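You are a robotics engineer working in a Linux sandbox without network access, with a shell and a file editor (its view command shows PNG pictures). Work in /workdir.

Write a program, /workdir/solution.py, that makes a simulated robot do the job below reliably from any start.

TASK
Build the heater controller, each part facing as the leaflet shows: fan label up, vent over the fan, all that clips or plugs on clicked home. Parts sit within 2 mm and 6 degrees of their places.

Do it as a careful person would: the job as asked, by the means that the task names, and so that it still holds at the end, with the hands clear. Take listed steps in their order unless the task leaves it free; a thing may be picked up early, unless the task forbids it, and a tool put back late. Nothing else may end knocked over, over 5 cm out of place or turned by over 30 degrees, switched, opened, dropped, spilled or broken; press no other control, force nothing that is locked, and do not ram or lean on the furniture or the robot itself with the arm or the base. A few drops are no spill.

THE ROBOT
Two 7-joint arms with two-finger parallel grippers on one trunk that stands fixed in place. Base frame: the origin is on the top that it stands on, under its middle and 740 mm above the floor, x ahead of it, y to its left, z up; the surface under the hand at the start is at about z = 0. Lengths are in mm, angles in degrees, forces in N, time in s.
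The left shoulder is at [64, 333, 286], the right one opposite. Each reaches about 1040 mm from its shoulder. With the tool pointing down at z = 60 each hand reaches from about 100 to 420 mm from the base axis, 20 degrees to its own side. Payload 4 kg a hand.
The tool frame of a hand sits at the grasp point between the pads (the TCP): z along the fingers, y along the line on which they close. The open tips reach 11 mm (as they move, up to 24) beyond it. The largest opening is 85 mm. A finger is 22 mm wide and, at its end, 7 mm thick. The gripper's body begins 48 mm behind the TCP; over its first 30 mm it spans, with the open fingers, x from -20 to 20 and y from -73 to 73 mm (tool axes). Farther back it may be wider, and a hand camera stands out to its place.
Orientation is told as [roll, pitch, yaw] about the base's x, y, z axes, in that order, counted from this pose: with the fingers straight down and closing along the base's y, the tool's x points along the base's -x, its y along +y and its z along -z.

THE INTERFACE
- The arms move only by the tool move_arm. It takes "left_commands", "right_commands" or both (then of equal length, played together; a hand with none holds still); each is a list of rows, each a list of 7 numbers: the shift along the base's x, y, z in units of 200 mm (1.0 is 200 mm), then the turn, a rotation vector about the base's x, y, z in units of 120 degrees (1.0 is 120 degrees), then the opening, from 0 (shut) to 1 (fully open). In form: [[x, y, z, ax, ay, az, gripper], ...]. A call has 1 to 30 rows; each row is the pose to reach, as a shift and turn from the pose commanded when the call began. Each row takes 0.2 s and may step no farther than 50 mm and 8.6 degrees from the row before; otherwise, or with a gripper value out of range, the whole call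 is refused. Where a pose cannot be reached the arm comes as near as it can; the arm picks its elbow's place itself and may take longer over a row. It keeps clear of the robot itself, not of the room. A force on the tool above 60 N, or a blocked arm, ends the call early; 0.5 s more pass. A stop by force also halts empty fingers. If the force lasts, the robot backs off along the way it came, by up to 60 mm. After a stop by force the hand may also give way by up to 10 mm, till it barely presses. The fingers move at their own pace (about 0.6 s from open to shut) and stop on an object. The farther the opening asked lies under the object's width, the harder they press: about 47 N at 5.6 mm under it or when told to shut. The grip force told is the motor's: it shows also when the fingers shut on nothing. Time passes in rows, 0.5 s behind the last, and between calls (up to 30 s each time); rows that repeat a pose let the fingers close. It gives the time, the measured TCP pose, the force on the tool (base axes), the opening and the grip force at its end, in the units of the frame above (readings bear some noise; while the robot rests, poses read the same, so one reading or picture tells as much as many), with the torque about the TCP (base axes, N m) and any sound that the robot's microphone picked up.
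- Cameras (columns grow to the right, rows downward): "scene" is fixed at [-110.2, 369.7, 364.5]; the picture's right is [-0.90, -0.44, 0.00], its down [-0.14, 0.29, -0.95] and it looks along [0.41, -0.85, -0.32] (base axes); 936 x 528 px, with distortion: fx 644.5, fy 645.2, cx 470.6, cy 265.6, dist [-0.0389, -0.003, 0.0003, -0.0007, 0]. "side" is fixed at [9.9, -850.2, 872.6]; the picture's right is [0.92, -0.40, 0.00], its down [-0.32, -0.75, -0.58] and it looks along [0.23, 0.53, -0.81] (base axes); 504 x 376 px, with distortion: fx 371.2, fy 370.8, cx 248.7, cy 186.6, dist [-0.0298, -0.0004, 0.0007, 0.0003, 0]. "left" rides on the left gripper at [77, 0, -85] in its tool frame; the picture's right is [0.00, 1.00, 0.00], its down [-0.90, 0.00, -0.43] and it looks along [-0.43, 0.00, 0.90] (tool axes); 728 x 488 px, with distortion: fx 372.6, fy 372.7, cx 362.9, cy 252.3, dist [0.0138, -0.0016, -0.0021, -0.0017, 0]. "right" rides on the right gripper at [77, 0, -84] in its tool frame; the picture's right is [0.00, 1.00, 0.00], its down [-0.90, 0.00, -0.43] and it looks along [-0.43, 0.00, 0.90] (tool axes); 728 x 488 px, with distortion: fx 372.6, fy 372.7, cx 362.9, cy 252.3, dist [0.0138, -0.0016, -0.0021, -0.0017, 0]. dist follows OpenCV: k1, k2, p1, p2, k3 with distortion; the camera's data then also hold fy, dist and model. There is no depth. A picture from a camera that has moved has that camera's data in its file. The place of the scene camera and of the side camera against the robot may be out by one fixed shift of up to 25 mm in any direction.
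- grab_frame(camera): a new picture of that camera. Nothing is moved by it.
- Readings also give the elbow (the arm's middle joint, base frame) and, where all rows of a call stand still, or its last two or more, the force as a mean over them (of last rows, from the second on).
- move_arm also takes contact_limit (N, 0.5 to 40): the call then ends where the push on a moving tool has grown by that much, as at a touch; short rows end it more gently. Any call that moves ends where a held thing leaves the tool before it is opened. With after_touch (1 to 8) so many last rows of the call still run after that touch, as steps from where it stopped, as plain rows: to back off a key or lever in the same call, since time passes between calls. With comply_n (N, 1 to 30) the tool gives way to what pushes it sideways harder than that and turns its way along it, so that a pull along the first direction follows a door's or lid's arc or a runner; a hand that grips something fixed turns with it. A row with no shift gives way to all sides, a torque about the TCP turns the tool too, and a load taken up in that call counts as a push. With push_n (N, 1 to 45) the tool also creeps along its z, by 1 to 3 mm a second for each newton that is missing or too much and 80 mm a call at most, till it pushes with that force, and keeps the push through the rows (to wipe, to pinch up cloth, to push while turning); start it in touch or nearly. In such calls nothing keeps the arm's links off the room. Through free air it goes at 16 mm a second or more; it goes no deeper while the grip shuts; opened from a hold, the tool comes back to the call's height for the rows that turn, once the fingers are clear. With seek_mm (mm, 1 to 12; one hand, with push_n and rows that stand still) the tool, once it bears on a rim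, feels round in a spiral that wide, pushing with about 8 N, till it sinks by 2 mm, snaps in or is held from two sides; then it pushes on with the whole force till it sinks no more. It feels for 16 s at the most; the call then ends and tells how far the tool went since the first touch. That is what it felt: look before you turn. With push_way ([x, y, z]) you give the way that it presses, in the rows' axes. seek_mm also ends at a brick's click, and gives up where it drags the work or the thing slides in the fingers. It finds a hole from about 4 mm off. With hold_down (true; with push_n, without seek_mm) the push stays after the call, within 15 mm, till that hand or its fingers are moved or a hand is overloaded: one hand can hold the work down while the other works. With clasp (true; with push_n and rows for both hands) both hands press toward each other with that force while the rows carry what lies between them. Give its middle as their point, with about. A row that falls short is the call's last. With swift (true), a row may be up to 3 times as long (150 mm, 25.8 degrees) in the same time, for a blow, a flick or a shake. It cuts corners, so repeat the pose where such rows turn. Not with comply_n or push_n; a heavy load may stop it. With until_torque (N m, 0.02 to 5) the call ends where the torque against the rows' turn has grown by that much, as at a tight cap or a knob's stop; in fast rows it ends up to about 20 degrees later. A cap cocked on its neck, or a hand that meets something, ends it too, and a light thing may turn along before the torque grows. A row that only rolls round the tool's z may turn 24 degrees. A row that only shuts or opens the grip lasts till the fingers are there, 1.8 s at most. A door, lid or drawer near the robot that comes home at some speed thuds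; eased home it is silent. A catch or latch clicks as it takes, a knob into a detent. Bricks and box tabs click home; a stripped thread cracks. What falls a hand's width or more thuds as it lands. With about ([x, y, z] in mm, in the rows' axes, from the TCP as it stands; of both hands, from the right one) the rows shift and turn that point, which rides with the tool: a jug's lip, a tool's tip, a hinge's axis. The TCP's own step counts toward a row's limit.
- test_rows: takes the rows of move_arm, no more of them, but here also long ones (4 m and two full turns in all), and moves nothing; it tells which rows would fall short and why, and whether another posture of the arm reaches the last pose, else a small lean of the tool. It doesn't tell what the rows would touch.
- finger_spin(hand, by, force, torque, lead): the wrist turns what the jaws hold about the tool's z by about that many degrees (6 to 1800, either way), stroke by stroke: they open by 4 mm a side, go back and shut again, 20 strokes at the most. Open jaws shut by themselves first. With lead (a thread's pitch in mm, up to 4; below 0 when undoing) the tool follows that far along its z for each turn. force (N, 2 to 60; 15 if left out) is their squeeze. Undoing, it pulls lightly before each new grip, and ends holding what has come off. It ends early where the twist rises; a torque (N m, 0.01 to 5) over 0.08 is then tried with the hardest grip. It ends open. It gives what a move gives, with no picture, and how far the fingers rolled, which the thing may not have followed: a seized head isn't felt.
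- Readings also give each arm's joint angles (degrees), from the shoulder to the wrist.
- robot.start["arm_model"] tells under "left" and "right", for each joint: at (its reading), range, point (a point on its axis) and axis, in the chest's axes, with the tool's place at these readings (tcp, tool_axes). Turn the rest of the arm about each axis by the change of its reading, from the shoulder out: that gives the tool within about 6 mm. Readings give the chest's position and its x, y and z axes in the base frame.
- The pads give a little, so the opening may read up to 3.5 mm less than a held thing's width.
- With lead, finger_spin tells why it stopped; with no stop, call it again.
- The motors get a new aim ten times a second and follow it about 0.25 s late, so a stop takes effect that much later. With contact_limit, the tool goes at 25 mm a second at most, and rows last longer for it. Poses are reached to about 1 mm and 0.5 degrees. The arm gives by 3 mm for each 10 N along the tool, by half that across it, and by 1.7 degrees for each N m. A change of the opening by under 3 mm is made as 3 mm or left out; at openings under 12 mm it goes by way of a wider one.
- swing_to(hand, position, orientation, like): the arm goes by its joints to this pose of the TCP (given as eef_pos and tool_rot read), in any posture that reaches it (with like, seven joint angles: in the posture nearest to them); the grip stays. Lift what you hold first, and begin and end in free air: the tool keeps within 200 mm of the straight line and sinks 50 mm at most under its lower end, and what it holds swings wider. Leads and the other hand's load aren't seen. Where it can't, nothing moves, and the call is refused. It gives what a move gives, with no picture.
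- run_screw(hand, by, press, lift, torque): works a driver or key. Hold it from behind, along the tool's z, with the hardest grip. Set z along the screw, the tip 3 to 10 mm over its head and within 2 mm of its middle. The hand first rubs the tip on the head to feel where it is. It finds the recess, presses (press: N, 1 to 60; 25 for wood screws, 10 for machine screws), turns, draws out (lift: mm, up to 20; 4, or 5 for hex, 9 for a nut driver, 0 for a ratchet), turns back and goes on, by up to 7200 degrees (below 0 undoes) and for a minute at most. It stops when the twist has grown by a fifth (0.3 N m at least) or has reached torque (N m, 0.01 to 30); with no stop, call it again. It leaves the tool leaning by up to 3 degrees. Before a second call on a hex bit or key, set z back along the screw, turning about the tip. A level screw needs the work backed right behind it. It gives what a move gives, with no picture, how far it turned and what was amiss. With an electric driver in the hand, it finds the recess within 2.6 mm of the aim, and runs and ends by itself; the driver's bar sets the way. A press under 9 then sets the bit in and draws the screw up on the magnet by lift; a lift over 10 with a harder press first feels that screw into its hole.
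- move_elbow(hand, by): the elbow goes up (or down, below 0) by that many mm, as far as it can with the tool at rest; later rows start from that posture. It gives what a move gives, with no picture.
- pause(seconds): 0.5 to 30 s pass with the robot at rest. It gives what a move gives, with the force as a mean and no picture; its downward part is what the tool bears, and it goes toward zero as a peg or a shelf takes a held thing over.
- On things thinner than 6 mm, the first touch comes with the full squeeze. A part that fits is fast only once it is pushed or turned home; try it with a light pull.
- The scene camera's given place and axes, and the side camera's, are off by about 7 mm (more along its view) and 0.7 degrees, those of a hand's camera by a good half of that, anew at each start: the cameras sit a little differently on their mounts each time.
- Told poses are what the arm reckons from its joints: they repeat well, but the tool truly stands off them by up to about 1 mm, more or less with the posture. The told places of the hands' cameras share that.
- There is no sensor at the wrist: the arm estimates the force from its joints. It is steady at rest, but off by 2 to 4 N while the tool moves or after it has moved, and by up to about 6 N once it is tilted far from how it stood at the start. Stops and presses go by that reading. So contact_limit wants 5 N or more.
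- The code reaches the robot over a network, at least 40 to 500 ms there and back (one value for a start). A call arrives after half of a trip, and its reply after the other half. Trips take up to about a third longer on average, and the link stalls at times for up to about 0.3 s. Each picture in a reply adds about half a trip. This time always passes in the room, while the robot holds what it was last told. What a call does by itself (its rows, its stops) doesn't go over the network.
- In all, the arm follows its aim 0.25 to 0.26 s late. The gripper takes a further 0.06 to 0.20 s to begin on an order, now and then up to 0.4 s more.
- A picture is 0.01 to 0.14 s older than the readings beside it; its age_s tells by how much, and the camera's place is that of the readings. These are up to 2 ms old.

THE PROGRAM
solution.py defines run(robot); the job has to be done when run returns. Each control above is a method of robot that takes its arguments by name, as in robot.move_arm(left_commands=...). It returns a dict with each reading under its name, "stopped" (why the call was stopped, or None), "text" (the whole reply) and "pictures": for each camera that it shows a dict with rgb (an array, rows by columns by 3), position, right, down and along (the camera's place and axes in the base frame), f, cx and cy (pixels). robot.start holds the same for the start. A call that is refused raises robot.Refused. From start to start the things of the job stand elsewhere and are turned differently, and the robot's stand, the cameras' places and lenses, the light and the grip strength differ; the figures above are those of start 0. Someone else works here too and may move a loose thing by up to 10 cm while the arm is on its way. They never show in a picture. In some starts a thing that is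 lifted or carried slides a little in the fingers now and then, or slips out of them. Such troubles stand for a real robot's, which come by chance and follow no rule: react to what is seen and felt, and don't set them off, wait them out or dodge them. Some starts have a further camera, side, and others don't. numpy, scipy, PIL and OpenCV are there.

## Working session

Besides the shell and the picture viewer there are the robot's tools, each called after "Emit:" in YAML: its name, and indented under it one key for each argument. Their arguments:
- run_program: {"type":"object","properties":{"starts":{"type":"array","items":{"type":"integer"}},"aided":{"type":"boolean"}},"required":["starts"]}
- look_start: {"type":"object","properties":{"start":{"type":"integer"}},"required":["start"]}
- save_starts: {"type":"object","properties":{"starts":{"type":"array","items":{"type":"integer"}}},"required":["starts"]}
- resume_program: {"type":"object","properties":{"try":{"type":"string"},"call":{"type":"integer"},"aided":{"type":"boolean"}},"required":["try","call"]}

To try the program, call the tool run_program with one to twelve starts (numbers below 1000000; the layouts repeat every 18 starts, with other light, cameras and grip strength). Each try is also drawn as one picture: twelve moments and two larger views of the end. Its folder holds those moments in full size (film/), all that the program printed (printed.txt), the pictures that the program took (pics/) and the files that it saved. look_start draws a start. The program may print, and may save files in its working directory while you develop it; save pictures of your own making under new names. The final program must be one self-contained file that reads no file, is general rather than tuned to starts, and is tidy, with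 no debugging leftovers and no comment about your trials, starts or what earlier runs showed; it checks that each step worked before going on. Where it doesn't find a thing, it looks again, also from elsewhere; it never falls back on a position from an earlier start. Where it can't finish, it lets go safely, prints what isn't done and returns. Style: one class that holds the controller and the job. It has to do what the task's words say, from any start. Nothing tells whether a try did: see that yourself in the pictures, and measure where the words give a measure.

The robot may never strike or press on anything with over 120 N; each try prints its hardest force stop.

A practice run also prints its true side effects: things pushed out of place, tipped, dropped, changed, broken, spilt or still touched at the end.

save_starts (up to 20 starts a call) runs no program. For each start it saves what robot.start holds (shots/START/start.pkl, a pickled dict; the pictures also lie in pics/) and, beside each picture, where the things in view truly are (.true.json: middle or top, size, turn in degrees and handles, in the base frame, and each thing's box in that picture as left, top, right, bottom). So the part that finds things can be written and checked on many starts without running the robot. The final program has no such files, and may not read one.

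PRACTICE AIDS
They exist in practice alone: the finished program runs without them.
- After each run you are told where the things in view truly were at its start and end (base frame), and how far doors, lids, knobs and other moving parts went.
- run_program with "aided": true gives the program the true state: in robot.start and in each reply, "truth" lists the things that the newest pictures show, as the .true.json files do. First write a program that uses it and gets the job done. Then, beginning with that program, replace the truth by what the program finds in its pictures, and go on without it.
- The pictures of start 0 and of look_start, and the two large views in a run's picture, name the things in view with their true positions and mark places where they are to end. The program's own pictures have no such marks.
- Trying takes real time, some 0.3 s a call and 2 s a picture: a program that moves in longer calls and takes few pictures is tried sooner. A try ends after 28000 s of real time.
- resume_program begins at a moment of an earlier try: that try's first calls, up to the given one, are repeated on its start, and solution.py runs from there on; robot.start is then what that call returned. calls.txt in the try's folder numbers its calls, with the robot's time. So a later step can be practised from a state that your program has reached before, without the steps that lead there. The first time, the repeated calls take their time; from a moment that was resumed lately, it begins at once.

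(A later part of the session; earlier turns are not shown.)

```bash
cd /workdir && cat dev/p_vision.py
```

```text
# ---------------------------------------------------------------- geometry

def pose(R=None, t=(0, 0, 0)):
    T = np.eye(4)
    if R is not None:
        T[:3, :3] = R
    T[:3, 3] = t
    return T


def turn(axis, degrees):
    vector = np.eye(3)['xyz'.index(axis)] if isinstance(axis, str) else np.asarray(axis, float)
    return pose(cv2.Rodrigues(vector * np.radians(degrees))[0])


def shift(x=0.0, y=0.0, z=0.0):
    return pose(t=(x, y, z))


def inverse(T):
    return pose(T[:3, :3].T, -T[:3, :3].T @ T[:3, 3])


def apply(T, points):
    return np.asarray(points, float) @ T[:3, :3].T + T[:3, 3]


def rotation_vector(R):
    return Rotation.from_matrix(R[:3, :3]).as_rotvec(degrees=True)


def twist(x):
    """A small motion: a shift in mm and a rotation vector in degrees."""
    return pose(cv2.Rodrigues(np.radians(np.asarray(x[3:], float)))[0], x[:3])


def nudged(T, x):
    """A pose moved by a small motion about its own origin, in the base's axes."""
    return shift(*T[:3, 3]) @ twist(x) @ pose(T[:3, :3])


def apart(A, B):
    """Distance and angle between two poses."""
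    return (np.linalg.norm(A[:3, 3] - B[:3, 3]),
            np.linalg.norm(rotation_vector(A[:3, :3].T @ B[:3, :3])))


def heading(v):
    return np.degrees(np.arctan2(v[1], v[0]))


def wrap(degrees):
    return (degrees + 180.0) % 360.0 - 180.0


# ---------------------------------------------------------------- pictures

def told_camera(picture):
    return pose(np.array([picture['right'], picture['down'], picture['along']]).T, picture['position'])


def make_view(picture, camera, white=None):
    """A pinhole picture, balanced so that the bench has its nominal colour."""
    K = np.array([[picture['f'], 0, picture['cx']], [0, picture['fy'], picture['cy']], [0, 0, 1]])
    rgb = np.asarray(picture['rgb'])
    maps = cv2.initUndistortRectifyMap(K, np.asarray(picture['dist'], float), None, K,
                                       rgb.shape[1::-1], cv2.CV_32FC1)
    rgb = cv2.remap(rgb, *maps, cv2.INTER_CUBIC, borderMode=cv2.BORDER_REPLICATE).astype(np.float32)
    r, g, b = rgb[::4, ::4].reshape(-1, 3).T
    bench = (g > 1.1 * r) & (g < 1.6 * r) & (g > 1.04 * b) & (g < 1.45 * b) & (g > 60)
    if white is None or bench.mean() > 0.08:
        seen = np.median([r[bench], g[bench], b[bench]], axis=1) if bench.any() else COLOURS[0]
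        white = (COLOURS[0] / seen).astype(np.float32)
    rgb = cv2.GaussianBlur(rgb * white, (0, 0), 0.6)
    tint = rgb[..., ::2] - rgb[..., 1:2] * np.float32(COLOURS[0, ::2] / COLOURS[0, 1])
    bench = (np.linalg.norm(tint, axis=2) < 0.1 * rgb[..., 1] + 1.5) & (rgb[..., 1] > 22)
    return SimpleNamespace(K=K, T=camera, rgb=rgb, white=white, feature=rgb @ FEATURES, bench=bench,
                           size=np.array(rgb.shape[1::-1]), blind=[])


def project(view, points):
    c = apply(inverse(view.T), points)
    return c[..., :2] / np.maximum(c[..., 2:], 1e-3) * view.K[[0, 1], [0, 1]] + view.K[:2, 2]


def rays(view, pixels):
    n = (np.asarray(pixels, float) - view.K[:2, 2]) / view.K[[0, 1], [0, 1]]
    return np.concatenate([n, np.ones(n.shape[:-1] + (1,))], -1) @ view.T[:3, :3].T


def on_level(view, pixels, z):
    d = rays(view, pixels)
    return view.T[:3, 3] + d * (z - view.T[2, 3]) / np.minimum(d[..., 2:], -1e-3)


def in_picture(view, pixels, border=2):
    return ((pixels >= border) & (pixels <= view.size - 1 - border)).all(-1)


def sample(image, pixels):
    """Bilinear values of a picture at any array of pixel positions."""
    flat = np.asarray(pixels, np.float32).reshape(-1, 2)
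    rows = np.resize(flat, (len(flat) // 1024 + 1, 1024, 2))
    values = cv2.remap(image, rows, None, cv2.INTER_LINEAR, borderMode=cv2.BORDER_REPLICATE)
    return values.reshape((-1,) + image.shape[2:])[:len(flat)].reshape(pixels.shape[:-1] + image.shape[2:])


def cast(solids, T, origin, directions):
    """Where rays first meet a model: depth, material, and the height of the surface normal."""
    o = apply(inverse(T), origin)
    d = (directions @ T[:3, :3]).astype(np.float32)
    d[np.abs(d) < 1e-7] = 1e-7
    centre, half = (solids[:, :3] - o).astype(np.float32), solids[:, 3:6].astype(np.float32)
    middle = [centre[:, k, None] / d[:, k] for k in range(3)]
    spread = [half[:, k, None] / np.abs(d[:, k]) for k in range(3)]
    round_ = solids[:, 6] > 0
    if round_.any():
        c, a = centre[round_], (d[:, :2] ** 2).sum(1)
        miss = (c[:, :1] * d[:, 1] - c[:, 1:2] * d[:, 0]) ** 2 / a
        depth = (half[round_, :1] ** 2 - miss) / a
        middle[0][round_] = middle[1][round_] = c[:, :2] @ d[:, :2].T / a
        spread[0][round_] = spread[1][round_] = np.sign(depth) * np.sqrt(np.abs(depth))
    enter = np.array([m - s for m, s in zip(middle, spread)])
    near = enter.max(0)
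    far = np.minimum(np.minimum(middle[0] + spread[0], middle[1] + spread[1]), middle[2] + spread[2])
    near[(near > far) | (near <= 0)] = np.inf
    first, ray = near.argmin(0), np.arange(len(d))
    depth = near[first, ray]
    axis = enter[:, first, ray].argmax(0)
    normal = -np.eye(3)[axis] * np.sign(d)
    curved = round_[first] & (axis < 2) & np.isfinite(depth)
    normal[curved, :2] = ((d[curved, :2] * depth[curved, None] - centre[first[curved], :2])
                          / half[first[curved], :1])
    return depth, solids[first, 7].astype(int), normal @ T[2, :3]


def render(view, scene, pixels):
    """For each pixel: depth, material (0 is the bench), whether it faces up, and the thing's index."""
    d = rays(view, pixels)
    depth = np.full(len(d), np.inf)
    material, up, owner = np.zeros(len(d), int), np.ones(len(d), bool), np.full(len(d), -1)
    for index, (solids, T) in enumerate(list(scene) + view.blind):
        outline = apply(T, corners(solids))
        near = np.arange(len(d))
        if apply(inverse(view.T), outline)[:, 2].min() > 1:
            outline = project(view, outline)
            near = np.flatnonzero(((pixels >= outline.min(0)) & (pixels <= outline.max(0))).all(1))
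        if len(near):
            t, m, nz = cast(solids, T, view.T[:3, 3], d[near])
            won = t < depth[near]
            k = near[won]
            depth[k], material[k], up[k], owner[k] = t[won], m[won], nz[won] > 0.6, index
    return depth, material, up, owner


def bounds(solids):
    return (solids[:, :3] - solids[:, 3:6]).min(0), (solids[:, :3] + solids[:, 3:6]).max(0)


def size_of(solids):
    return np.ptp(bounds(solids), axis=0)


def corners(solids):
    low, high = bounds(solids)
    return np.where(CUBE > 0, high, low)


def edge_points(solids, eye, spacing):
    """Points on a model's edges and outlines as seen from eye: solid, unit position, tangent."""
    index, unit, tangent = [], [], []

    def line(k, at, axis):
        n = int(min(2 * solids[k, 3 + axis] / spacing, 50))
        points = np.tile(np.asarray(at, float), (n, 1))
        points[:, axis] = (2 * np.arange(n) + 1.0) / max(n, 1) - 1
        index.append(np.full(n, k))
        unit.append(points * np.where(np.arange(3) == axis, 0.92, 1))
        tangent.append(np.tile(np.eye(3)[axis], (n, 1)))

    for k, s in enumerate(solids):
        levels = (1, -1) if s[5] > 0.2 else (1,)
        if s[6]:
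            a = np.linspace(0, 2 * np.pi, max(10, int(2 * np.pi * s[3] / spacing)), endpoint=False)
            for z in levels:
                index.append(np.full(len(a), k))
                unit.append(np.c_[np.cos(a), np.sin(a), np.full(len(a), z)])
                tangent.append(np.c_[-np.sin(a), np.cos(a), 0 * a])
            v = eye[:2] - s[:2]
            if np.linalg.norm(v) > s[3]:
                for side in (1, -1):
                    a = np.arctan2(v[1], v[0]) + side * np.arccos(s[3] / np.linalg.norm(v))
                    line(k, (np.cos(a), np.sin(a), 0), 2)
        else:
            for side in (1, -1):
                for z in levels:
                    line(k, (0, side, z), 0)
                    line(k, (side, 0, z), 1)
                line(k, (side, 1, 0), 2)
                line(k, (side, -1, 0), 2)
    return np.concatenate(index), np.concatenate(unit), np.concatenate(tangent)


def predict_edges(view, solids, T, others=(), shades=SHADES):
    """The visible edge points of a model, each with the colour step expected across it."""
    eye = apply(inverse(T), view.T[:3, 3])
    spacing = max(1.0, 3.0 * np.linalg.norm(eye) / view.K[0, 0])
    index, unit, tangent = edge_points(solids, eye, spacing)
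    points = solids[index, :3] + unit * solids[index, 3:6]
    at = project(view, apply(T, points))
    along = project(view, apply(T, points + 0.1 * tangent)) - at
    along /= np.linalg.norm(along, axis=1, keepdims=True) + 1e-9
    normal = along[:, ::-1] * [1, -1]
    scene = [(solids, T)] + list(others)
    distance = apply(inverse(view.T) @ T, points)[:, 2]
    keep = np.flatnonzero(in_picture(view, at, 4) & (distance > 10))
    keep = keep[render(view, scene, at[keep])[0] > distance[keep] - 0.4]
    probes = at[keep] + np.array([-1.1, -0.1, 0.1, 1.1])[:, None, None] * normal[keep]
    _, material, up, _ = (a.reshape(4, -1) for a in render(view, scene, probes.reshape(-1, 2)))
    shade = 2 * material + up
    step = shades[shade[2]] - shades[shade[1]]
    contrast = np.linalg.norm(step, axis=1)
    good = ((shade[0] == shade[1]) & (shade[2] == shade[3]) & (contrast > 6)
            & (material != UNKNOWN).all(0))
    keep = keep[good]
    return SimpleNamespace(view=view, points=points[keep], normal=normal[keep], contrast=contrast[good],
                           step=step[good] / contrast[good, None], index=index[keep], unit=unit[keep])


def match_edges(edges, T, reach):
    """Look along each edge point's normal for its colour step; store where it is and how sure."""
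    view, normal = edges.view, edges.normal
    at = project(view, apply(T, edges.points))
    offsets = np.arange(-reach - 1.0, reach + 1.01, 0.5)
    line = at[:, None] + offsets[:, None] * normal[:, None]
    sideways = (normal[:, ::-1] * [1, -1])[:, None]
    profile = sum(sample(view.feature, line + k * sideways) for k in (-1, 0, 1)) / 3
    profile = np.einsum('nsc,nc->ns', profile, edges.step)
    slope, offsets = profile[:, 3:] - profile[:, :-3], offsets[:-3] + 0.75
    inner = slope[:, 1:-1]
    peak = (inner >= slope[:, :-2]) & (inner >= slope[:, 2:])
    best = (peak * inner * np.exp(-(offsets[1:-1] / reach) ** 2)).argmax(1) + 1
    row = np.arange(len(best))
    a, b, c = slope[row, best - 1], slope[row, best], slope[row, best + 1]
    fraction = np.clip(0.5 * (a - c) / np.minimum(a - 2 * b + c, -1e-6), -0.5, 0.5)
    edges.found = (at * normal).sum(1) + offsets[best] + 0.5 * fraction
    edges.weight = peak[row, best - 1] * np.clip((b - 2.0) / np.minimum(0.3 * edges.contrast + 2, 14), 0, 1)


def edge_error(edges, T):
    return (project(edges.view, apply(T, edges.points)) * edges.normal).sum(1) - edges.found


def seen_shades(view, solids, T, others):
    """The colours that a model's faces and their background have in a picture, shadows and all."""
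    pixels, _ = patch(view, solids, T, 2000)
    _, material, up, _ = render(view, [(solids, T)] + list(others), pixels)
    shades, shade = SHADES.copy(), 2 * material + up
    for k in np.flatnonzero(np.bincount(shade) > 11):
        shades[k] = np.median(view.feature[pixels[shade == k, 1], pixels[shade == k, 0]], axis=0)
    return shades


def refine(views, solids, T, others, reaches, free=ON_BENCH, shaded=False):
    """Fit a model's pose to its edges. Gives the pose and the share of its edges that were found."""
    for reach in reaches:
        sets = [predict_edges(view, solids, T, others, seen_shades(view, solids, T, others) if shaded else SHADES)
                for view in views]
        sets = [edges for edges in sets if len(edges.points) >= 8]
        if not sets:
            return T, 0.0
        for edges in sets:
            match_edges(edges, T, reach)
        weight = np.concatenate([edges.weight for edges in sets])
        x, error = robust_solve(
            lambda x, sets=sets, T=T: np.concatenate([edge_error(edges, nudged(T, x @ free)) for edges in sets]),
            len(free), weight, np.geomspace(0.6 * reach, 0.25 * reach, 4))
        T = nudged(T, x @ free)
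    return T, float(np.mean(weight * np.exp(-0.5 * (error / 0.9) ** 2)))


def robust_solve(errors, count, weight, scales, stiffness=0.02):
    """Reweighted least squares on a linearised problem; gives the solution and its errors."""
    start = errors(np.zeros(count))
    J = np.array([errors(0.1 * e) - start for e in np.eye(count)]).T / 0.1
    x = np.zeros(count)
    for scale in np.repeat(scales, 2):
        w = weight / (1 + ((start + J @ x) / scale) ** 2) ** 2
        x = -np.linalg.solve(J.T @ (J * w[:, None]) + np.eye(count) * stiffness, J.T @ (w * start))
    return x, start + J @ x
```

```bash
cd /workdir && cat dev/p_find.py
```

```text
def likeness(rgb, colour):
    """How well pixels match a material's colour, allowing for shade and some glare (0 to 1)."""
    light, level = rgb.mean(-1), colour.mean(-1)
    tint, own = rgb - light[..., None], colour - level[..., None]
    share = np.clip((tint * own).sum(-1) / ((own * own).sum(-1) + 1), 0.35, 1.8)
    off_tint = np.linalg.norm(tint - share[..., None] * own, axis=-1) / (11 + 0.09 * np.linalg.norm(tint, axis=-1))
    off_light = np.maximum(np.maximum(0.55 * level - light, light - 1.3 * level - 35), 0) / 20
    return np.exp(-0.5 * (off_tint ** 2 + off_light ** 2))


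def patch(view, solids, T, count):
    """A grid of about count pixels over a model and a rim around it, and the area that each stands for."""
    outline = project(view, apply(T, corners(solids)))
    rim = 2 + 0.1 * np.ptp(outline, axis=0).min()
    low, high = np.maximum(outline.min(0) - rim, 0), np.minimum(outline.max(0) + rim, view.size - 1)
    step = max(1, int(np.sqrt(np.prod(np.maximum(high - low, 0)) / count) + 0.5))
    x, y = np.meshgrid(*(np.arange(int(a), int(b) + 1, step) for a, b in zip(low, high)))
    return np.c_[x.ravel(), y.ravel()], step ** 2


def agreement(view, solids, T, others=(), count=500):
    """How well the colours on and around a model match the picture (0 to 1)."""
    pixels, _ = patch(view, solids, T, count)
    if len(pixels) < 20:
        return 0.0
    _, material, up, owner = render(view, [(solids, T)] + list(others), pixels)
    bench = view.bench[pixels[:, 1], pixels[:, 0]]
    own = (owner == 0) & (material != UNKNOWN)
    if own.sum() < 8:
        return 0.0
    shade = 2 * material[own] + up[own]
    rgb, around = view.rgb[pixels[:, 1], pixels[:, 0]], bench[owner < 0]
    if around.sum() > 5:
        rgb = rgb * np.clip(110 / np.median(rgb[owner < 0, 1][around]), 1, 2.5)
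    match = likeness(rgb[own], PALETTE[shade]) * ~(bench & up)[own]
    weight = np.bincount(shade)[shade] ** -0.4 * np.where(up[own], 1, 0.5)
    return float(np.average(match, weights=weight) * (0.3 + 0.7 * (around.sum() + 1) / (len(around) + 1)))


def hidden(view, scene, margin=3):
    """The pixels that the given things cover."""
    mask = np.zeros(view.size[::-1], np.uint8)
    for solids, T in scene:
        for solid in solids:
            points = apply(T, outline_points(solid))
            ahead = apply(inverse(view.T), points)[:, 2] > 5
            if ahead.sum() > 2:
                hull = cv2.convexHull(np.clip(project(view, points[ahead]), -3e4, 3e4).astype(np.int32))
                cv2.fillConvexPoly(mask, hull, 1)
    return cv2.dilate(mask, np.ones((2 * margin + 1,) * 2, np.uint8)) > 0


def outline_points(solid):
    """The corners of a box or a ring of points at both ends of a rod."""
    return solid[:3] + solid[3:6] * (RING if solid[6] else CUBE)


def lowest(solids, T):
    return apply(T, np.concatenate([outline_points(solid) for solid in solids]))[:, 2].min()


def biggest(solids):
    return max(solids, key=lambda solid: solid[3:6].prod())


def blobs(view, mask):
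    """Middle and area of each patch of a mask."""
    mask = cv2.morphologyEx(mask.astype(np.uint8), cv2.MORPH_OPEN, np.ones((3, 3), np.uint8))
    _, _, stats, middles = cv2.connectedComponentsWithStats(mask, connectivity=4)
    return [(middle, stat[4]) for stat, middle in zip(stats[1:], middles[1:]) if stat[4] > 25]


def resting(solids, R, x=0.0, y=0.0, level=0.0):
    """The pose of a model turned by R whose middle is over (x, y) and that stands on a level."""
    low, high = bounds(solids)
    T = R @ shift(*(-(low + high) / 2))
    return shift(x, y, level - apply(T, corners(solids))[:, 2].min()) @ T


def squared(T):
    """The turn of a pose, corrected so that its steepest axis is plumb."""
    axis = T[:3, np.abs(T[2, :3]).argmax()]
    correction = np.cross(axis * np.sign(axis[2]), [0, 0, 1])
    size = np.linalg.norm(correction)
    return turn(correction / max(size, 1e-9), np.degrees(np.arcsin(size))) @ pose(T[:3, :3])


def settle_on_blob(view, solids, T, middle, marks, others):
    """Move a model over the bench till it shows where a blob does. Gives the pose and its area."""
    area, z = 0, middle_of(solids, T)[2]
    for _ in range(2):
        pixels, each = patch(view, solids, T, 300)
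        if len(pixels) < 20:
            break
        _, material, _, owner = render(view, [(solids, T)] + others, pixels)
        shown = pixels[(owner == 0) & (np.isin(material, marks) if marks else True)]
        area = len(shown) * each
        if area:
            T = shift(*(on_level(view, middle, z) - on_level(view, shown.mean(0), z))) @ T
    return T, area


def middle_of(solids, T):
    return apply(T, np.mean(bounds(solids), axis=0))


def share_seen(view, solids, T, others=()):
    """The part of a model that is in the picture and that nothing else hides."""
    points = apply(T, np.mean(bounds(solids), axis=0) + size_of(solids) * LATTICE)
    pixels, distance = project(view, points), apply(inverse(view.T), points)[:, 2]
    return float(np.mean(in_picture(view, pixels) & (distance > 10) & (render(view, others, pixels)[0] > distance)))


def recognise(view, kind, middle, area, rests, marks=(), others=()):
    """The best pose of a kind of part for a blob, and its score (0 to 1)."""
    solids, others, trials = kind.solids, list(others), []
    for R, level, span in rests:
        start = resting(solids, R, level=level)
        x, y, _ = on_level(view, middle, middle_of(solids, start)[2])
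        for k, yaw in enumerate(np.arange(0, span, 20)):
            T, shown = settle_on_blob(view, solids, shift(x, y) @ turn('z', yaw) @ start, middle, marks, others)
            if not 0.55 * area < shown < 1.7 * area:
                if k == 0 and not 0.4 * area < shown < 2.5 * area:
                    break
                continue
            trials.append((agreement(view, solids, T, others, 300), T))
            if k == 3 and max(t[0] for t in trials) < 0.2:
                break
    best = (0.0, None)
    trials.sort(key=lambda t: -t[0])
    for match, T in trials[:4]:
        if match > max(0.25, 0.7 * trials[0][0]):
            reach = np.clip(0.13 * np.sqrt(area), 3, 16)
            T, quality = refine([view], solids, T, others, np.geomspace(reach, 2.5, 2 + int(reach / 5)))
            seen = min(1.0, share_seen(view, solids, T, others) / 0.8)
            best = max(best, (np.sqrt(quality * seen) * agreement(view, solids, T, others), T), key=lambda b: b[0])
    return best


def locate(view, solids, T, others, free=ON_BENCH):
    """The score and the pose of a model that stands within about a centimetre of T."""
    best = (0.0, T)
    for x, y, glare in ((0, 0, False), (6, 0, False), (-6, 0, False), (0, 6, False), (0, -6, False), (0, 0, True)):
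        U, quality = refine([view], solids, shift(*(turn('z', heading(T[:3, 1]))[:2, :2] @ (x, y))) @ T, others,
                            (6, 3, 2) if glare else (12, 6, 3, 2), free, glare)
        best = max(best, (np.sqrt(quality) * agreement(view, solids, U, others), U), key=lambda b: b[0])
        if best[0] > 0.6:
            break
    return best


def pad_edges(view, reach):
    """The edges of the hand's own finger pads in a picture."""
    edges = predict_edges(SimpleNamespace(**{**vars(view), 'blind': []}), pad_solids(view.gap), view.tool)
    match_edges(edges, view.tool, reach)
    return edges


def adjust(things, views, mount):
    """Find how a hand's camera really sits, by fitting it to the things and the fingers that it saw."""
    seen = []
    for thing in things:
        sets = []
        for _, view, T in thing.sightings:
            if view.hand == views[0].hand:
                sets.append(predict_edges(view, thing.kind.solids, T))
                match_edges(sets[-1], T, 2.5)
        if sets:
            seen.append((thing, sets))
    offset, pads = np.zeros(6), []

    def errors(x):
        camera = mount @ twist(offset + x[:6])
        fits = [(edges, nudged(thing.T, step @ ON_BENCH))
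                for (thing, sets), step in zip(seen, x[6:].reshape(-1, 3)) for edges in sets]
        out = []
        for edges, T in fits + [(edges, edges.view.tool) for edges in pads]:
            edges.view.T = edges.view.tool @ camera
            out.append(edge_error(edges, T))
        return np.concatenate(out + [(offset + x[:6]) / MOUNT_SPREAD])

    for scales, reach in (((30, 10, 3), 0), ((3, 1, 0.7), 0), ((5, 2, 1), 8), ((2, 1, 0.7), 3)):
        pads = [pad_edges(view, reach) for view in views if reach]
        weight = [e.weight / (1 + len(e.weight) / 300) for _, sets in seen for e in sets] + [e.weight for e in pads]
        x, _ = robust_solve(errors, 6 + 3 * len(seen), np.concatenate(weight + [np.full(6, 4.0)]), scales)
        offset = offset + x[:6]
        for (thing, _), step in zip(seen, x[6:].reshape(-1, 3)):
            thing.T = nudged(thing.T, step @ ON_BENCH)
        for view in views:
            view.T = view.tool @ mount @ twist(offset)
    return mount @ twist(offset)


def rests(name, any_way=False):
    """The ways in which a part may lie: its turn, the level under it, and the span of unlike yaws."""
    kind = KINDS[name]
    upright, side = (np.eye(4), 0, 360 / kind.turns), (turn('y', -90), 0, 360)
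    ways = [side, upright] if name in LYING else [upright]
    if name == 'board':
        ways.insert(0, (np.eye(4), 13, 360))
    if not any_way or name in WIDE:
        return ways if any_way else ways[:1]
    if name not in LYING:
        ways.append(side)
    if name != 'spacer':
        ways.append((turn('y', 180), 0, 360 / kind.turns))
    if kind.turns <= 2:
        ways.append((turn('x', 90), 0, 360))
    if kind.turns == 1:
        ways += [(turn('y', 90), 0, 360), (turn('x', -90), 0, 360)]
    return ways


def nearest_alike(kind, T, reference):
    """Of the poses that look like T, the one turned least from the reference."""
    M, step = T[:3, :3].T @ reference[:3, :3], 360 / kind.turns
    return T @ turn('z', step * round(heading((M[0, 0] + M[1, 1], M[1, 0] - M[0, 1])) / step))


def sight_things(views, names, scene=(), any_way=False, is_foreign=None):
    """The parts of the named kinds that pictures show apart from a known scene, best first."""
    sightings, things = [], []
    for view in views:
        for middle, area in blobs(view, ~view.bench & ~hidden(view, view.blind + list(scene), 3 + 4 * any_way)):
            if rays(view, middle)[2] < -0.3 and not (is_foreign and is_foreign(on_level(view, middle, 8))):
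                for name in names:
                    score, T = recognise(view, KINDS[name], middle, area, rests(name, any_way), (), scene)
                    if score > 0.3:
                        sightings.append((score, name, view, T))
    for score, name, view, T in sorted(sightings, key=lambda s: -s[0]):
        kind = KINDS[name]
        middle = middle_of(kind.solids, T)
        same = [t for t in things if np.linalg.norm(middle_of(t.kind.solids, t.T) - middle) < 28]
        if not same:
            things.append(part(name, T, doubtful=any_way, score=score, sightings=[(score, view, T)]))
        elif same[0].name == name:
            T = nearest_alike(kind, T, same[0].T)
            if apart(T, same[0].T)[1] < 15:
                same[0].sightings.append((score, view, T))
    return things


def evidence(view, name, scene):
    """At half size: up to 1 where a picture has a part's colours for no known reason, below 0 where it has not."""
    rgb, bench = view.rgb[::2, ::2], view.bench[::2, ::2]
    pixels = np.stack(np.meshgrid(*(np.arange(0, n, 2) for n in view.size)), -1).reshape(-1, 2)
    _, material, up, _ = (a.reshape(bench.shape) for a in render(view, scene, pixels))
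    known = np.maximum(likeness(rgb, PALETTE[2 * material + up]) * (material > UNKNOWN), bench)
    known = cv2.dilate(known.astype(np.float32), np.ones((2, 2), np.uint8))
    own = {2 * int(solid[7]) + up for solid in KINDS[name].solids for up in (0, 1)}
    alike = np.max([likeness(rgb, PALETTE[shade]) for shade in own], axis=0) * ~bench
    signs = (alike * (1 - known) - (1 - alike) * (0.2 + 0.5 * known)) * (material != UNKNOWN)
    return cv2.GaussianBlur(signs.astype(np.float32), (0, 0), 0.8)


def surface(solids, count, rng):
    """Points spread evenly over the faces of some solids, and their normals."""
    areas = solids[:, 3:6].prod(1, keepdims=True) / solids[:, 3:6]
    index, axis = np.divmod(rng.choice(areas.size, count, p=areas.ravel() / areas.sum()), 3)
    normals = np.eye(3)[axis] * rng.choice((-1, 1), (count, 1))
    unit, curved = np.where(normals, normals, rng.uniform(-1, 1, (count, 3))), solids[index, 6] > 0
    unit[curved, :2] /= np.maximum(np.linalg.norm(unit[curved, :2], axis=1, keepdims=True), 1)
    normals[curved & (axis < 2), :2] = unit[curved & (axis < 2), :2]
    return solids[index, :3] + unit * solids[index, 3:6], normals


def edge_contrast(view, solid, R, t, reach):
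    """For many poses of a box: how much the brightness changes across those of its edges that face a camera."""
    unit = np.array([np.roll((along, a, b), k) for k in range(3) for a, b in product((1, -1), repeat=2)
                     for along in (-0.75, -0.25, 0.25, 0.75)])
    points, faces = solid[:3] + unit * solid[3:6], np.abs(unit) == 1
    at, ahead = (project(view, (points + step * ~faces) @ R.as_matrix().transpose(0, 2, 1) + t[:, None]) for step in (0, 1))
    normal = (ahead - at)[..., ::-1] * [1, -1] / np.linalg.norm(ahead - at, axis=2, keepdims=True)
    shown = ((R.inv().apply(view.T[:3, 3] - t)[:, None] - points) * unit * faces > 0).any(2)
    step = np.abs(np.diff([np.log(sample(view.rgb, at + side * reach * normal).clip(0) + 20) for side in (1, -1)], axis=0)[0])
    return np.sum(np.minimum(step.max(2) / 0.3, 1) * in_picture(view, at) * shown, axis=1) / shown.sum(1)


def fit_outline(views, signs, name, place):
    """Poses near a place, leaning any way, in which a part covers what speaks for it in the pictures; best first."""
    solids, rng = KINDS[name].solids, np.random.default_rng(0)
    middle, size = np.mean(bounds(solids), axis=0), size_of(solids).max()
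    solids = solids - np.r_[middle, np.zeros(5)]
    points, normals = surface(solids[:2], 300, rng)

    def merit(R, t, reach):
        world = points @ R.as_matrix().transpose(0, 2, 1) + t[:, None]
        low, covered = world[..., 2].min(1), 0
        for view, sign in zip(views, signs):
            pixels, eye = project(view, world), R.inv().apply(view.T[:3, 3] - t)
            area = np.abs(eye @ normals.T) * np.sum((view.T[:3, 3] - place) ** 2) / np.linalg.norm(eye, axis=1)[:, None] ** 3
            covered += 2 * np.mean(sample(sign, pixels / 2) * in_picture(view, pixels) * area, axis=1)
            covered += 0 if solids[0, 6] else edge_contrast(view, biggest(solids), R, t, reach)
        return covered / len(views) - np.maximum(-low, 0) / 30 - np.maximum(low - 25, 0) / 100

    R = Rotation.from_euler('xyz', rng.uniform(-1, 1, (3000, 3)) * ((15, 15, 180) if name in WIDE else 180), degrees=True)
    t = place + rng.normal(size=(3000, 3)) * (4 + size / 12)
    best = merit(R, t, 6).argsort()[-32:]
    for spread in np.geomspace(1, 0.07, 22):
        R, t = R[np.repeat(best, 20)], t[np.repeat(best, 20)]
        steps = rng.normal(size=(len(t), 6)) * spread * (np.arange(len(t)) % 20 > 0)[:, None]
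        R, t = Rotation.from_rotvec(steps[:, 3:] * (6 if name in WIDE else 14), degrees=True) * R, t + 5 * steps[:, :3]
        merits = merit(R, t, 1.5 + 4.5 * spread)
        best = merits.reshape(-1, 20).argmax(1) + np.arange(0, len(t), 20)
    return [pose(R[k].as_matrix(), t[k]) @ shift(*-middle) for k in sorted(best, key=lambda k: -merits[k])[:6]]


def sight_by_colour(view, name, scene):
    """Parts of one kind that show by their colours, also leaning or on top of other things; best first."""
    solids, signs, things = KINDS[name].solids, evidence(view, name, scene), []
    size = np.sort(size_of(solids))
    for middle, area in blobs(view, cv2.resize(signs, view.size) > 0.35):
        ray = rays(view, middle)
        level = max(0.0, view.T[2, 3] + ray[2] * render(view, scene, middle[None])[0][0])
        place = on_level(view, middle, level + size[0] / 2)
        area = area * (apply(inverse(view.T), place)[2] / view.K[0, 0]) ** 2
        if ray[2] < -0.5 and level < 60 and 0.3 * size[0] * size[1] < area < 3 * size[1] * size[2]:
            score, T = best_fit([view], name, fit_outline([view], [signs], name, place)[:3], scene)
            things += [part(name, T, doubtful=True, score=score)] * bool(score > 0.25)
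    return sorted(things, key=lambda t: -t.score)


def ways_to_lie(name, T):
    """The unlike poses of a part, turned over any way, in which its biggest solid stays over its place at T."""
    kind, poses = KINDS[name], []
    middle, level = shift(*biggest(kind.solids)[:3]), max(0.0, lowest(kind.solids, T))
    least = 0.5 if name in WIDE else -0.5 if name == 'spacer' else -np.inf
    for spin, R in product((0, 30, 60) if kind.turns == ROUND else (0,), Rotation.create_group('O').as_matrix()):
        U = T @ middle @ turn('z', spin) @ pose(R) @ inverse(middle)
        if U[2, 2] > least and all(apart(nearest_alike(kind, U, V), V)[1] > 20 for V in poses):
            poses.append(shift(z=level - lowest(kind.solids, U)) @ U)
    return poses


def holes_seen(view, solids, T, others):
    """How many of the pixels in a model's holes are darker than the face around, less those that are not."""
    pixels, each = patch(view, solids, T, 3000)
    _, material, up, owner = render(view, [(solids, T)] + list(others), pixels)
    hole = (owner == 0) & (material == MATERIAL['hole'])
    if hole.sum() < 4:
        return 0.0
    light = np.log(view.rgb[pixels[:, 1], pixels[:, 0]].sum(1) + 10)
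    away = cdist(pixels, pixels[hole]).min(1)
    around = (owner == 0) & ~hole & (up == (up[hole].mean() > 0.5)) & (away < 1.5 + 0.4 * np.sqrt(each * hole.sum()))
    if around.sum() < 4:
        return 0.0
    return each * float(np.sum(np.clip(np.median(light[around]) - light[hole], 0, 0.5) - 0.15))


def overlap(solids, T, others):
    """The share of a model's body that is inside other things."""
    body = biggest(solids)
    points = apply(T, body[:3] + 2 * body[3:6] * LATTICE)
    return np.any([(np.abs(apply(inverse(U), points)[:, None] - other[:, :3]) < other[:, 3:6]).all(2).any(1)
                   for other, U in others], axis=0).mean()


def best_fit(views, name, poses, others):
    """The score and the pose of the best fit of a part to pictures, starting from each of these poses."""
    solids, fits = KINDS[name].solids, []
    for U, (free, trust) in product(poses, ((ON_BENCH, 1.0), (np.eye(6), 0.9))):
        trust = trust if np.abs(U[2, :3]).max() > 0.999 else 0.9
        V, quality = refine(views, solids, U, others, (10, 6, 3, 2.5), free)
        shares = [share_seen(view, solids, V, others) + 0.01 for view in views]
        match = np.average([agreement(view, solids, V, others, 2000) for view in views], weights=shares)
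        sunk = max(0.0, -2 - lowest(solids, V)) + max(0.0, 60 * overlap(solids, V, others) - 18)
        score = trust * np.sqrt(quality * min(1.0, max(shares) / 0.7)) * match / (1 + sunk / 6)
        holes = sum(holes_seen(view, solids, V, others) for view in views) if name != 'spacer' else 0
        fits.append((score * (1 + 0.3 * np.tanh(holes / 12)), score, V))
    return max(fits, key=lambda fit: fit[0])[1:]


def identify(views, name, T, others):
    """How a part near T really lies, by pictures from several sides: its score and its pose."""
    kind, place = KINDS[name], middle_of(KINDS[name].solids, T)
    starts = fit_outline(views, [evidence(view, name, others) for view in views], name, place)
    _, leaning = best_fit(views, name, starts, others)
    flat = resting(kind.solids, squared(T), *place[:2], lowest(kind.solids, T) * (abs(T[2, :3]).max() > 0.999))
    score, T = best_fit(views, name, ways_to_lie(name, flat) + ways_to_lie(name, leaning), others)
    if kind.turns == ROUND:
        T = T @ turn('z', heading(T[2]))
    middle = middle_of(kind.solids, T)
    flat = resting(kind.solids, squared(T), *middle[:2])
    level = apart(T, flat)[1] < (2.5 if name in WIDE else 9) and middle[2] < middle_of(kind.solids, flat)[2] + 2.5
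    return score, flat if level else T


def fit_in_hand(view, solids, T, others):
    """Where a held part shows between the fingers, if it is taken to have slid across them only."""
    view = SimpleNamespace(**{**vars(view), 'blind': view.blind[:-1]})
    free = np.c_[view.tool[:3, :2].T, np.zeros((2, 3))]
    fits = [refine([view], solids, shift(*(slide * view.tool[:3, 0])) @ T, others, (5, 2.5, 2), free, True)
            for slide in (0, -3, 3)]
    return max(fits, key=lambda fit: fit[1] + 0.08 * (apart(fit[0], T)[0] < 2))
```

```bash
cd /workdir && cat dev/p_hand.py
```

```text
# ---------------------------------------------------------------- the robot's shape and reach

SHOULDERS = {'left': np.array([60.0, 330, 286]), 'right': np.array([60.0, -330, 286])}
UPPER_ARM, FOREARM, WRIST = 420.8, 314.3, 309.5
# The arms' posts, and between them the trunk: its foot, a pole that leans back, and last the plate that overhangs.
POSTS = np.array(rod('unknown', 100, 0, 700, 60, 330) + rod('unknown', 100, 0, 700, 60, -330)
                 + rod('unknown', 94, 0, 62) + rod('unknown', 72, 62, 92) + rod('unknown', 76, 88, 126, -76)
                 + [box('unknown', 56, 34, z, z + 80, 18 - z / 4)[0] for z in range(114, 520, 80)]
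                 + box('unknown', 182, 54, 88, 114, -15))
SPARE, OVER_PARTS = 8.0, 56.0
DOWN = pose(np.diag([-1.0, 1.0, -1.0]))
# A finger's pieces: width, thickness, and the distances of both ends from the tip.
FINGER = [(22, 7, 0, 13), (22, 13, 13, 40), (28, 28, 40, 56), (28, 36, 50, 66)]
KNUCKLES = (box('unknown', 30, 136, -85, -52)
            + box('unknown', 28, 26, -52, -38, 0, 43) + box('unknown', 28, 26, -52, -38, 0, -43))
PAD = [('black', 22, 0, 1.7, 4, 37.5), ('black', 15, 0, 1.7, 0, 4), ('finger', 22, 1.7, 6.9, 4, 37.5),
       ('black', 14, 6.9, 13, 12, 37.5), ('unknown', 22.2, 0.1, 7, 0.1, 4.5), ('unknown', 22.2, -0.1, 16, 35, 60),
       ('unknown', 14.2, 10.5, 16, 8, 37.5)]


def tip_reach(gap):
    """How far the fingertips stand beyond the TCP at an opening."""
    return np.sqrt(57.0 ** 2 - (gap / 2 - 5.5) ** 2) - 32.5


def finger_solids(gap):
    tip = tip_reach(gap)
    return np.array([box('unknown', width, thick, tip - back, tip - front, 0, side * (gap + thick) / 2)[0]
                     for width, thick, front, back in FINGER for side in (1, -1)])


def pad_solids(gap):
    """The fingertips as the hand's camera sees them: rubber, its carrier, and the link behind that."""
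    tip = tip_reach(gap)
    return np.array([box(material, width, outer - inner, tip - back, tip - front, 0, side * (gap + inner + outer) / 2)[0]
                     for material, width, inner, outer, front, back in PAD for side in (1, -1)])


def skin(solid, spacing):
    """Points all over a solid's surface."""
    steps = [np.linspace(-1, 1, int(np.ceil(2 * half / spacing)) + 1) for half in solid[3:6]]
    unit = np.stack(np.meshgrid(*steps), -1).reshape(-1, 3)
    unit = unit[np.abs(unit).max(1) == 1]
    if solid[6]:
        unit[:, :2] /= np.maximum(np.linalg.norm(unit[:, :2], axis=1, keepdims=True), 1)
    return solid[:3] + unit * solid[3:6]


@lru_cache(maxsize=None)
def hand_points(gap):
    """The surface of the gripper with its camera and wrist, in the tool frame."""
    body = (box('unknown', 42, max(gap + 62, 130), -78, tip_reach(gap) - 55) + box('unknown', 62, 112, -105, -77)
            + rod('unknown', 84, -142, -103) + rod('unknown', 98, -358, -140)
            + box('unknown', 74, 38, -140, -79, 67) + box('unknown', 28, 42, -125, -82, -42)
            + box('unknown', 42, 94, -172, -138, 59))
    spacings = [2.5] * 2 + [4] * 2 + [7] * 4 + [14] * len(body)
    return np.concatenate([skin(s, d) for s, d in zip(np.r_[finger_solids(gap), body], spacings)])


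@lru_cache(maxsize=None)
def grasp_points(width, spare=SPARE):
    """The room that the hand needs to close on, or open from, a part of this width."""
    return np.concatenate([hand_points(round(width + spare))] + [skin(s, 2.5) for s in finger_solids(width)[:2]])


@lru_cache(maxsize=None)
def part_points(name):
    return np.concatenate([skin(s, max(4, s[3:6].max() / 10)) for s in KINDS[name].solids[:2]])


def stance(position, yaw, tilt=0.0):
    """A tool pose; tilt leans the hand about the line on which it closes, raising its camera."""
    return shift(*position) @ turn('z', yaw) @ DOWN @ turn('y', tilt)


def yaw_of(T):
    return heading(T[:3, 1]) - 90


def tilt_of(T):
    return np.degrees(np.arctan2(T[2, 0], -T[2, 2]))


def wrist_of(hand, T):
    """The wrist as seen from the shoulder, and the hand's roll from the middle of its range."""
    wrist = T[:3, 3] - WRIST * T[:3, 2] - SHOULDERS[hand]
    return wrist, wrap(yaw_of(T) - heading(wrist) - 180)


def behind_pole(hand, out):
    """By how many degrees a direction from a shoulder lies beyond the camera's pole, which crowds the elbow."""
    return np.maximum(heading(out) * (1 if hand == 'right' else -1) - 98, 0)


def strain(hand, T):
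    """A cost that grows near the ends of the arm's range and is infinite beyond them."""
    wrist, roll = wrist_of(hand, T)
    span, out = np.linalg.norm(wrist), np.hypot(*wrist[:2])
    if not 246 < span < 730 or out < 150 or abs(roll) > 166 or abs(heading(wrist)) > 140:
        return np.inf
    rise = np.arctan2(wrist[2], out) + np.arccos((UPPER_ARM ** 2 + span ** 2 - FOREARM ** 2) / (2 * UPPER_ARM * span))
    forearm = wrist - UPPER_ARM * np.append(np.cos(rise) * wrist[:2] / out, np.sin(rise))
    bend = np.degrees(np.arccos(np.clip(forearm @ T[:3, 2] / FOREARM, -1, 1)))
    # An upper arm that passes the vertical may come out of it twisted round.
    if bend > 114 or np.degrees(rise) > 87:
        return np.inf
    return (max(0, 275 - span) / 12 + max(0, span - 695) / 15 + max(0, abs(roll) - 135) / 20
            + max(0, bend - 100) / 10 + max(0, np.degrees(rise) - 76) / 5 + behind_pole(hand, wrist) / 5
            + abs(roll) / 900)


def line(A, B, step=40.0):
    """Poses along the straight way from A to B, a row apart."""
    distance, angle = apart(A, B)
    count = int(max(distance / step, angle / 7.8)) + 1
    motion = np.r_[B[:3, 3] - A[:3, 3], rotation_vector(B[:3, :3] @ A[:3, :3].T)]
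    return [nudged(A, motion * k / count) for k in range(1, count + 1)]


def sweep(hand, A, B, per_row=1):
    """Poses from A to B round the shoulder, turning the hand the way that its range allows."""
    ends = []
    for T in (A, B):
        wrist, roll = wrist_of(hand, T)
        out = T[:3, 3] - SHOULDERS[hand]
        ends.append(np.array([np.hypot(*out[:2]), heading(out), T[2, 3], heading(wrist) + roll + 180, tilt_of(T)]))
    a, change = ends[0], ends[1] - ends[0]
    length = np.linalg.norm([change[0], np.radians(change[1]) * max(a[0], ends[1][0]), change[2]])
    count = per_row * (int(max(length / 42, np.hypot(*change[3:]) / 7.6)) + 1)
    poses = []
    for k in range(1, count + 1):
        radius, azimuth, z, yaw, tilt = a + change * k / count
        poses.append(stance(round_shoulder(hand, radius, azimuth, z), yaw, tilt))
    return poses


def routes(hand, A, B, points, maps):
    """Ways from A to B, up, across and down again, that keep the given tool points clear; best first."""
    if room(maps, apply(shift(z=15) @ B, points)) < 1:
        return
    # Longer ways lead over the height of any part, for one may have been moved.
    far = np.linalg.norm((A - B)[:2, 3]) > 40
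    lowest = max(min(A[2, 3], B[2, 3]), far * max(OVER_PARTS - (points @ T[2, :3]).min() for T in (A, B)))
    middle = np.mean([heading(T[:3, 3] - SHOULDERS[hand]) for T in (A, B)])
    roll = np.mean([wrist_of(hand, T)[1] for T in (A, B)])
    for least in (len(maps), 2, 1):
        for lift in (0, 20, 45, 80, 130, 200, 300):
            z = lowest + lift
            a, b = (shift(z=max(0, z - T[2, 3])) @ T for T in (A, B))
            height = max(a[2, 3], b[2, 3])
            if least == len(maps) and lift > 130:
                break
            for stops in [[a, b]] + [[a, stance(round_shoulder(hand, radius, middle, height), middle + roll + 180), b]
                                     for radius in (400, 300, 520)]:
                way = [P for ends in zip(stops, stops[1:]) for P in sweep(hand, *ends, 4)]
                if all(room(maps, apply(P, points), 12) >= least and np.isfinite(strain(hand, P)) for P in way[2:]):
                    rise, sink = (line(U, V) if apart(U, V)[0] > 1 else [] for U, V in ((A, a), (b, B)))
                    yield rise + rise[-1:] + way[3::4] + [b] + sink


def round_shoulder(hand, radius, azimuth, z):
    return np.append(SHOULDERS[hand][:2] + radius * turn('z', azimuth)[:2, 0], z)


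def grasp(tips, tilt, offset, width, spare, direction=None):
    """A way to be on a part: the fingertips' pose, how far they lean and are off its middle, and their opening."""
    return SimpleNamespace(P=tips @ shift(z=-tip_reach(width)), tilt=tilt, offset=offset, width=width, spare=spare,
                           direction=direction)


def levelled(T, point, closing):
    """A part's pose, turned about a point till a closing direction is level and a face looks up; or None."""
    across = T[:3, 2] if abs(closing @ T[:3, 2]) < 0.5 else T[:3, 0]
    up = max((side * u for u in (across, np.cross(across, closing)) for side in (1, -1)), key=lambda u: u[2])
    if up[2] < 0.82:
        return None
    R = turn('z', heading(closing)) @ pose(np.array([closing, np.cross(up, closing), up]))
    return shift(*point) @ R @ shift(*-point) @ T


def grasps(kind, actual, tilts):
    """Tool poses that take a part as it lies, each with its closing direction, tilt and offset."""
    point, grips = apply(actual, kind.point), kind.grips
    if kind.turns == 1 and actual[2, 2] < 0.7 and size_of(kind.solids).max() < 70:
        point, grips = middle_of(kind.solids, actual), two_ways(*size_of(kind.solids)[:2])
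    for direction, width in grips.items():
        closing = (actual @ turn('z', direction))[:3, 0]
        T = levelled(actual, point, closing)
        if T is None or (kind.turns == ROUND and T[2, 2] < 0.5 and abs(closing[2]) > 0.14):
            continue
        level = max(0.0, apply(T, corners(kind.solids))[:, 2].min()) + (kind.floor if T[2, 2] > 0.9 else 0)
        for tilt in tilts:
            P, steep = stance(point, heading(closing) - 90, tilt), abs(tilt) > 20
            # A leaning finger slides along its end, and then rises, till its low corner is clear.
            sine = P[2, 0]
            slide = np.clip((level + 1.4 - point[2]) / abs(sine) + 11, 0, 6) * np.sign(tilt) if steep else 0
            for offset in (0, 3.5, -3.5) if not steep and kind.turns == 2 else (0,):
                lack = max(-4.0 if abs(tilt) < 30 and abs(T[2, 2]) < 0.5 else 0.0,
                           level + 1.4 + 11 * abs(sine) - (slide + offset) * sine - point[2])
                yield grasp(actual @ inverse(T) @ shift(z=lack) @ P @ shift(slide + offset), tilt, offset, width, SPARE,
                            direction)


def rough_grasps(kind, actual):
    """Tool poses that take a small part by any two opposite sides, also near an end or its top."""
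    point, size = middle_of(kind.solids, actual), size_of(kind.solids)
    sides = [(turn('z', a)[:3, 0], size[a // 90 % 2]) for a in range(0, 360, 15 if kind.turns == ROUND else 90)]
    for axis, width in sides + [(np.array([0, 0, side]), size[2]) for side in (1, -1)]:
        closing = actual[:3, :3] @ axis
        T = levelled(actual, point, closing)
        curved = kind.turns == ROUND and not axis[2] and abs(actual[2, 2]) < 0.7
        if T is None or (curved and abs(closing[2]) > 0.14):
            continue
        heights = apply(T, corners(kind.solids))[:, 2]
        low = max(0.0, heights.min()) + 1.4
        for tip in {max(low, point[2] - 6), point[2] - 2 if curved else heights.max() - 4.5}:
            for tilt, offset in product((0, 15, -15, 30, -30, 45, -45), (0, 4, -4, 8, -8)):
                P = stance((*point[:2], tip), heading(closing) - 90, tilt) @ shift(offset)
                lack = max(0.0, low - P[2, 3] + 11 * abs(P[2, 0]))
                if tip + lack < (point[2] - 1.5 if curved else heights.max() - 4):
                    yield grasp(actual @ inverse(T) @ shift(z=lack) @ P, tilt, offset, width, SPARE / 2)


def clears_plate(way):
    points = apply(way.P, grasp_points(way.width, way.spare))
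    return (np.abs(points - POSTS[-1, :3]) - POSTS[-1, 3:6]).max(1).min() > 4


def presses(kind, T, tilts):
    """Tool poses in which the shut fingers, or their lower edge, bear on the middle of a part's top."""
    above = apply(T, (0, 0, 100))
    top = above - (0, 0, cast(kind.solids, T, above, np.array([[0, 0, -1.0]]))[0][0])
    for direction, tilt, offset in product(range(0, 360, 30), tilts, (0, 3, -3)):
        P = shift(*top) @ turn('z', heading(T[:3, 0]) + direction) @ stance((offset, 0, 0), 0, tilt)
        yield grasp(P @ shift(11 * np.sign(tilt)), tilt, offset, 0, 0, direction)


def rolls(take, T):
    """By how much the hand may roll a part before setting it down, and which of the part's axes is up then."""
    for roll in (0, 90, -90):
        up = (stance((0, 0, 0), 0, take.tilt + roll) @ inverse(take.P) @ T)[2, :3].round()
        if -46 < take.tilt + roll < 58 and (roll == 0 or up[2] > T[2, 2] + 0.5):
            yield roll, up


def touching_down(P, held):
    """A tool pose, raised or lowered till the held part or a finger is at the bench."""
    low = min(lowest(held.kind.solids, P @ held.T), apply(P, grasp_points(held.width))[:, 2].min() - 1.2)
    return shift(z=-low) @ P


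# ---------------------------------------------------------------- the lie of the land

CELL, GRID_CORNER, GRID_SHAPE = 1.5, np.array([-330.0, -1200.0]), (840, 1600)
MARGINS = (1, 2, 4, 8)
LOW_HEAP = 60.0


def grid_points(every):
    """Points on the bench in the middle of blocks of the height map's cells."""
    i, j = np.meshgrid(*(np.arange(0, n, every) + (every - 1) / 2 for n in GRID_SHAPE), indexing='ij')
    return np.dstack([GRID_CORNER[0] + CELL * i, GRID_CORNER[1] + CELL * j, 0 * i])


def cells(points):
    return np.clip(np.round((points[..., :2] - GRID_CORNER) / CELL), 0, np.array(GRID_SHAPE) - 1).astype(int).T


def bench_seen(view, scene=()):
    """For each block of the height map: 1 where a picture shows bare bench, 2 where it shows something unknown."""
    bench = cv2.morphologyEx(view.bench.astype(np.uint8), cv2.MORPH_OPEN, np.ones((3, 3), np.uint8))
    _, labels, stats, _ = cv2.connectedComponentsWithStats(bench, connectivity=4)
    verdict = np.where((bench > 0) & (stats[labels, 4] > 3000), 1, 2) * ~hidden(view, view.blind + list(scene), 4)
    return cv2.remap(verdict.astype(np.uint8), project(view, grid_points(4)).astype(np.float32), None,
                     cv2.INTER_NEAREST)


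def foreign_heights(views, scene):
    """A height map of all that is neither bench nor a known thing: other work, leaflets, the wall."""
    points, verdicts = grid_points(4), np.array([bench_seen(view, scene) for view in views])
    free, taken = (verdicts == 1).any(0), (verdicts == 2).any(0)
    taken = cv2.morphologyEx((taken & ~free).astype(np.uint8), cv2.MORPH_OPEN, np.ones((3, 3), np.uint8)) > 0
    # The bench is narrowest from its front to the wall, and leaflets lean back that way.
    _, labels, stats, _ = cv2.connectedComponentsWithStats(free.astype(np.uint8))
    top = points[labels == 1 + stats[1:, 4].argmax()]
    back = min((turn('z', a)[:3, 0] for a in range(-88, 90)), key=lambda u: np.ptp(top @ u))
    _, labels, stats, _ = cv2.connectedComponentsWithStats(taken.astype(np.uint8))
    large = taken & (stats[labels, 4] * (4 * CELL) ** 2 > 50000) & (points @ back > 150)
    heights, run = np.where(taken & ~large, LOW_HEAP, 0.0), large
    for step in range(1, 28):
        heights[run] = 20 + 2.0 * 4 * CELL * step
        i, j = np.round(back[:2] * step).astype(int)
        run = run & ~np.roll(free, (i, j), (0, 1))
    heights = np.minimum(heights, 305)
    heights[points @ back > (top @ back).max()] = 2000
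    heights = cv2.dilate(heights.astype(np.float32), np.ones((3, 3), np.uint8))
    on_bench = cv2.morphologyEx(free.astype(np.uint8), cv2.MORPH_CLOSE, np.ones((41, 41), np.uint8)) > 0
    return cv2.resize(heights, GRID_SHAPE[::-1], interpolation=cv2.INTER_NEAREST), on_bench


def cleared(ground, views, solids, T):
    """The ground without what has turned out to be this part, or bare bench close to it."""
    near = np.linalg.norm((grid_points(4) - middle_of(solids, T))[..., :2], axis=2) < size_of(solids).max() / 2 + 45
    bare = near & np.any([bench_seen(view) == 1 for view in views], axis=0)
    own = terrain(np.zeros_like(ground), [(solids, T)])[2] > 0
    return np.where(own | bare.repeat(4, 0).repeat(4, 1), np.float32(0), ground)


def terrain(ground, scene):
    """Height maps of the ground with things on it, grown sideways by each of the margins."""
    outlines = [apply(T, outline_points(solid)) for solids, T in scene for solid in solids]
    heights = np.zeros_like(ground)
    for points in sorted(outlines, key=lambda p: p[:, 2].max()):
        cells = np.round((points[:, :2] - GRID_CORNER)[:, ::-1] / CELL * 16).astype(np.int32)
        cv2.fillConvexPoly(heights, cv2.convexHull(cells), float(points[:, 2].max()), shift=4)
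    maps, heights = [], np.maximum(heights, ground)
    for step in range(1, MARGINS[-1] + 1):
        if step > 1:
            heights = cv2.dilate(heights, cv2.getStructuringElement(cv2.MORPH_RECT if step % 2 else cv2.MORPH_CROSS, (3, 3)))
        if step in MARGINS:
            maps.append(heights)
    return maps


def room(maps, points, above=0.8):
    """With how many of the margins the points stay over the terrain."""
    i, j = cells(points)
    return next((k for k, heights in enumerate(maps) if (points[:, 2] < heights[i, j] + above).any()), len(maps))
```

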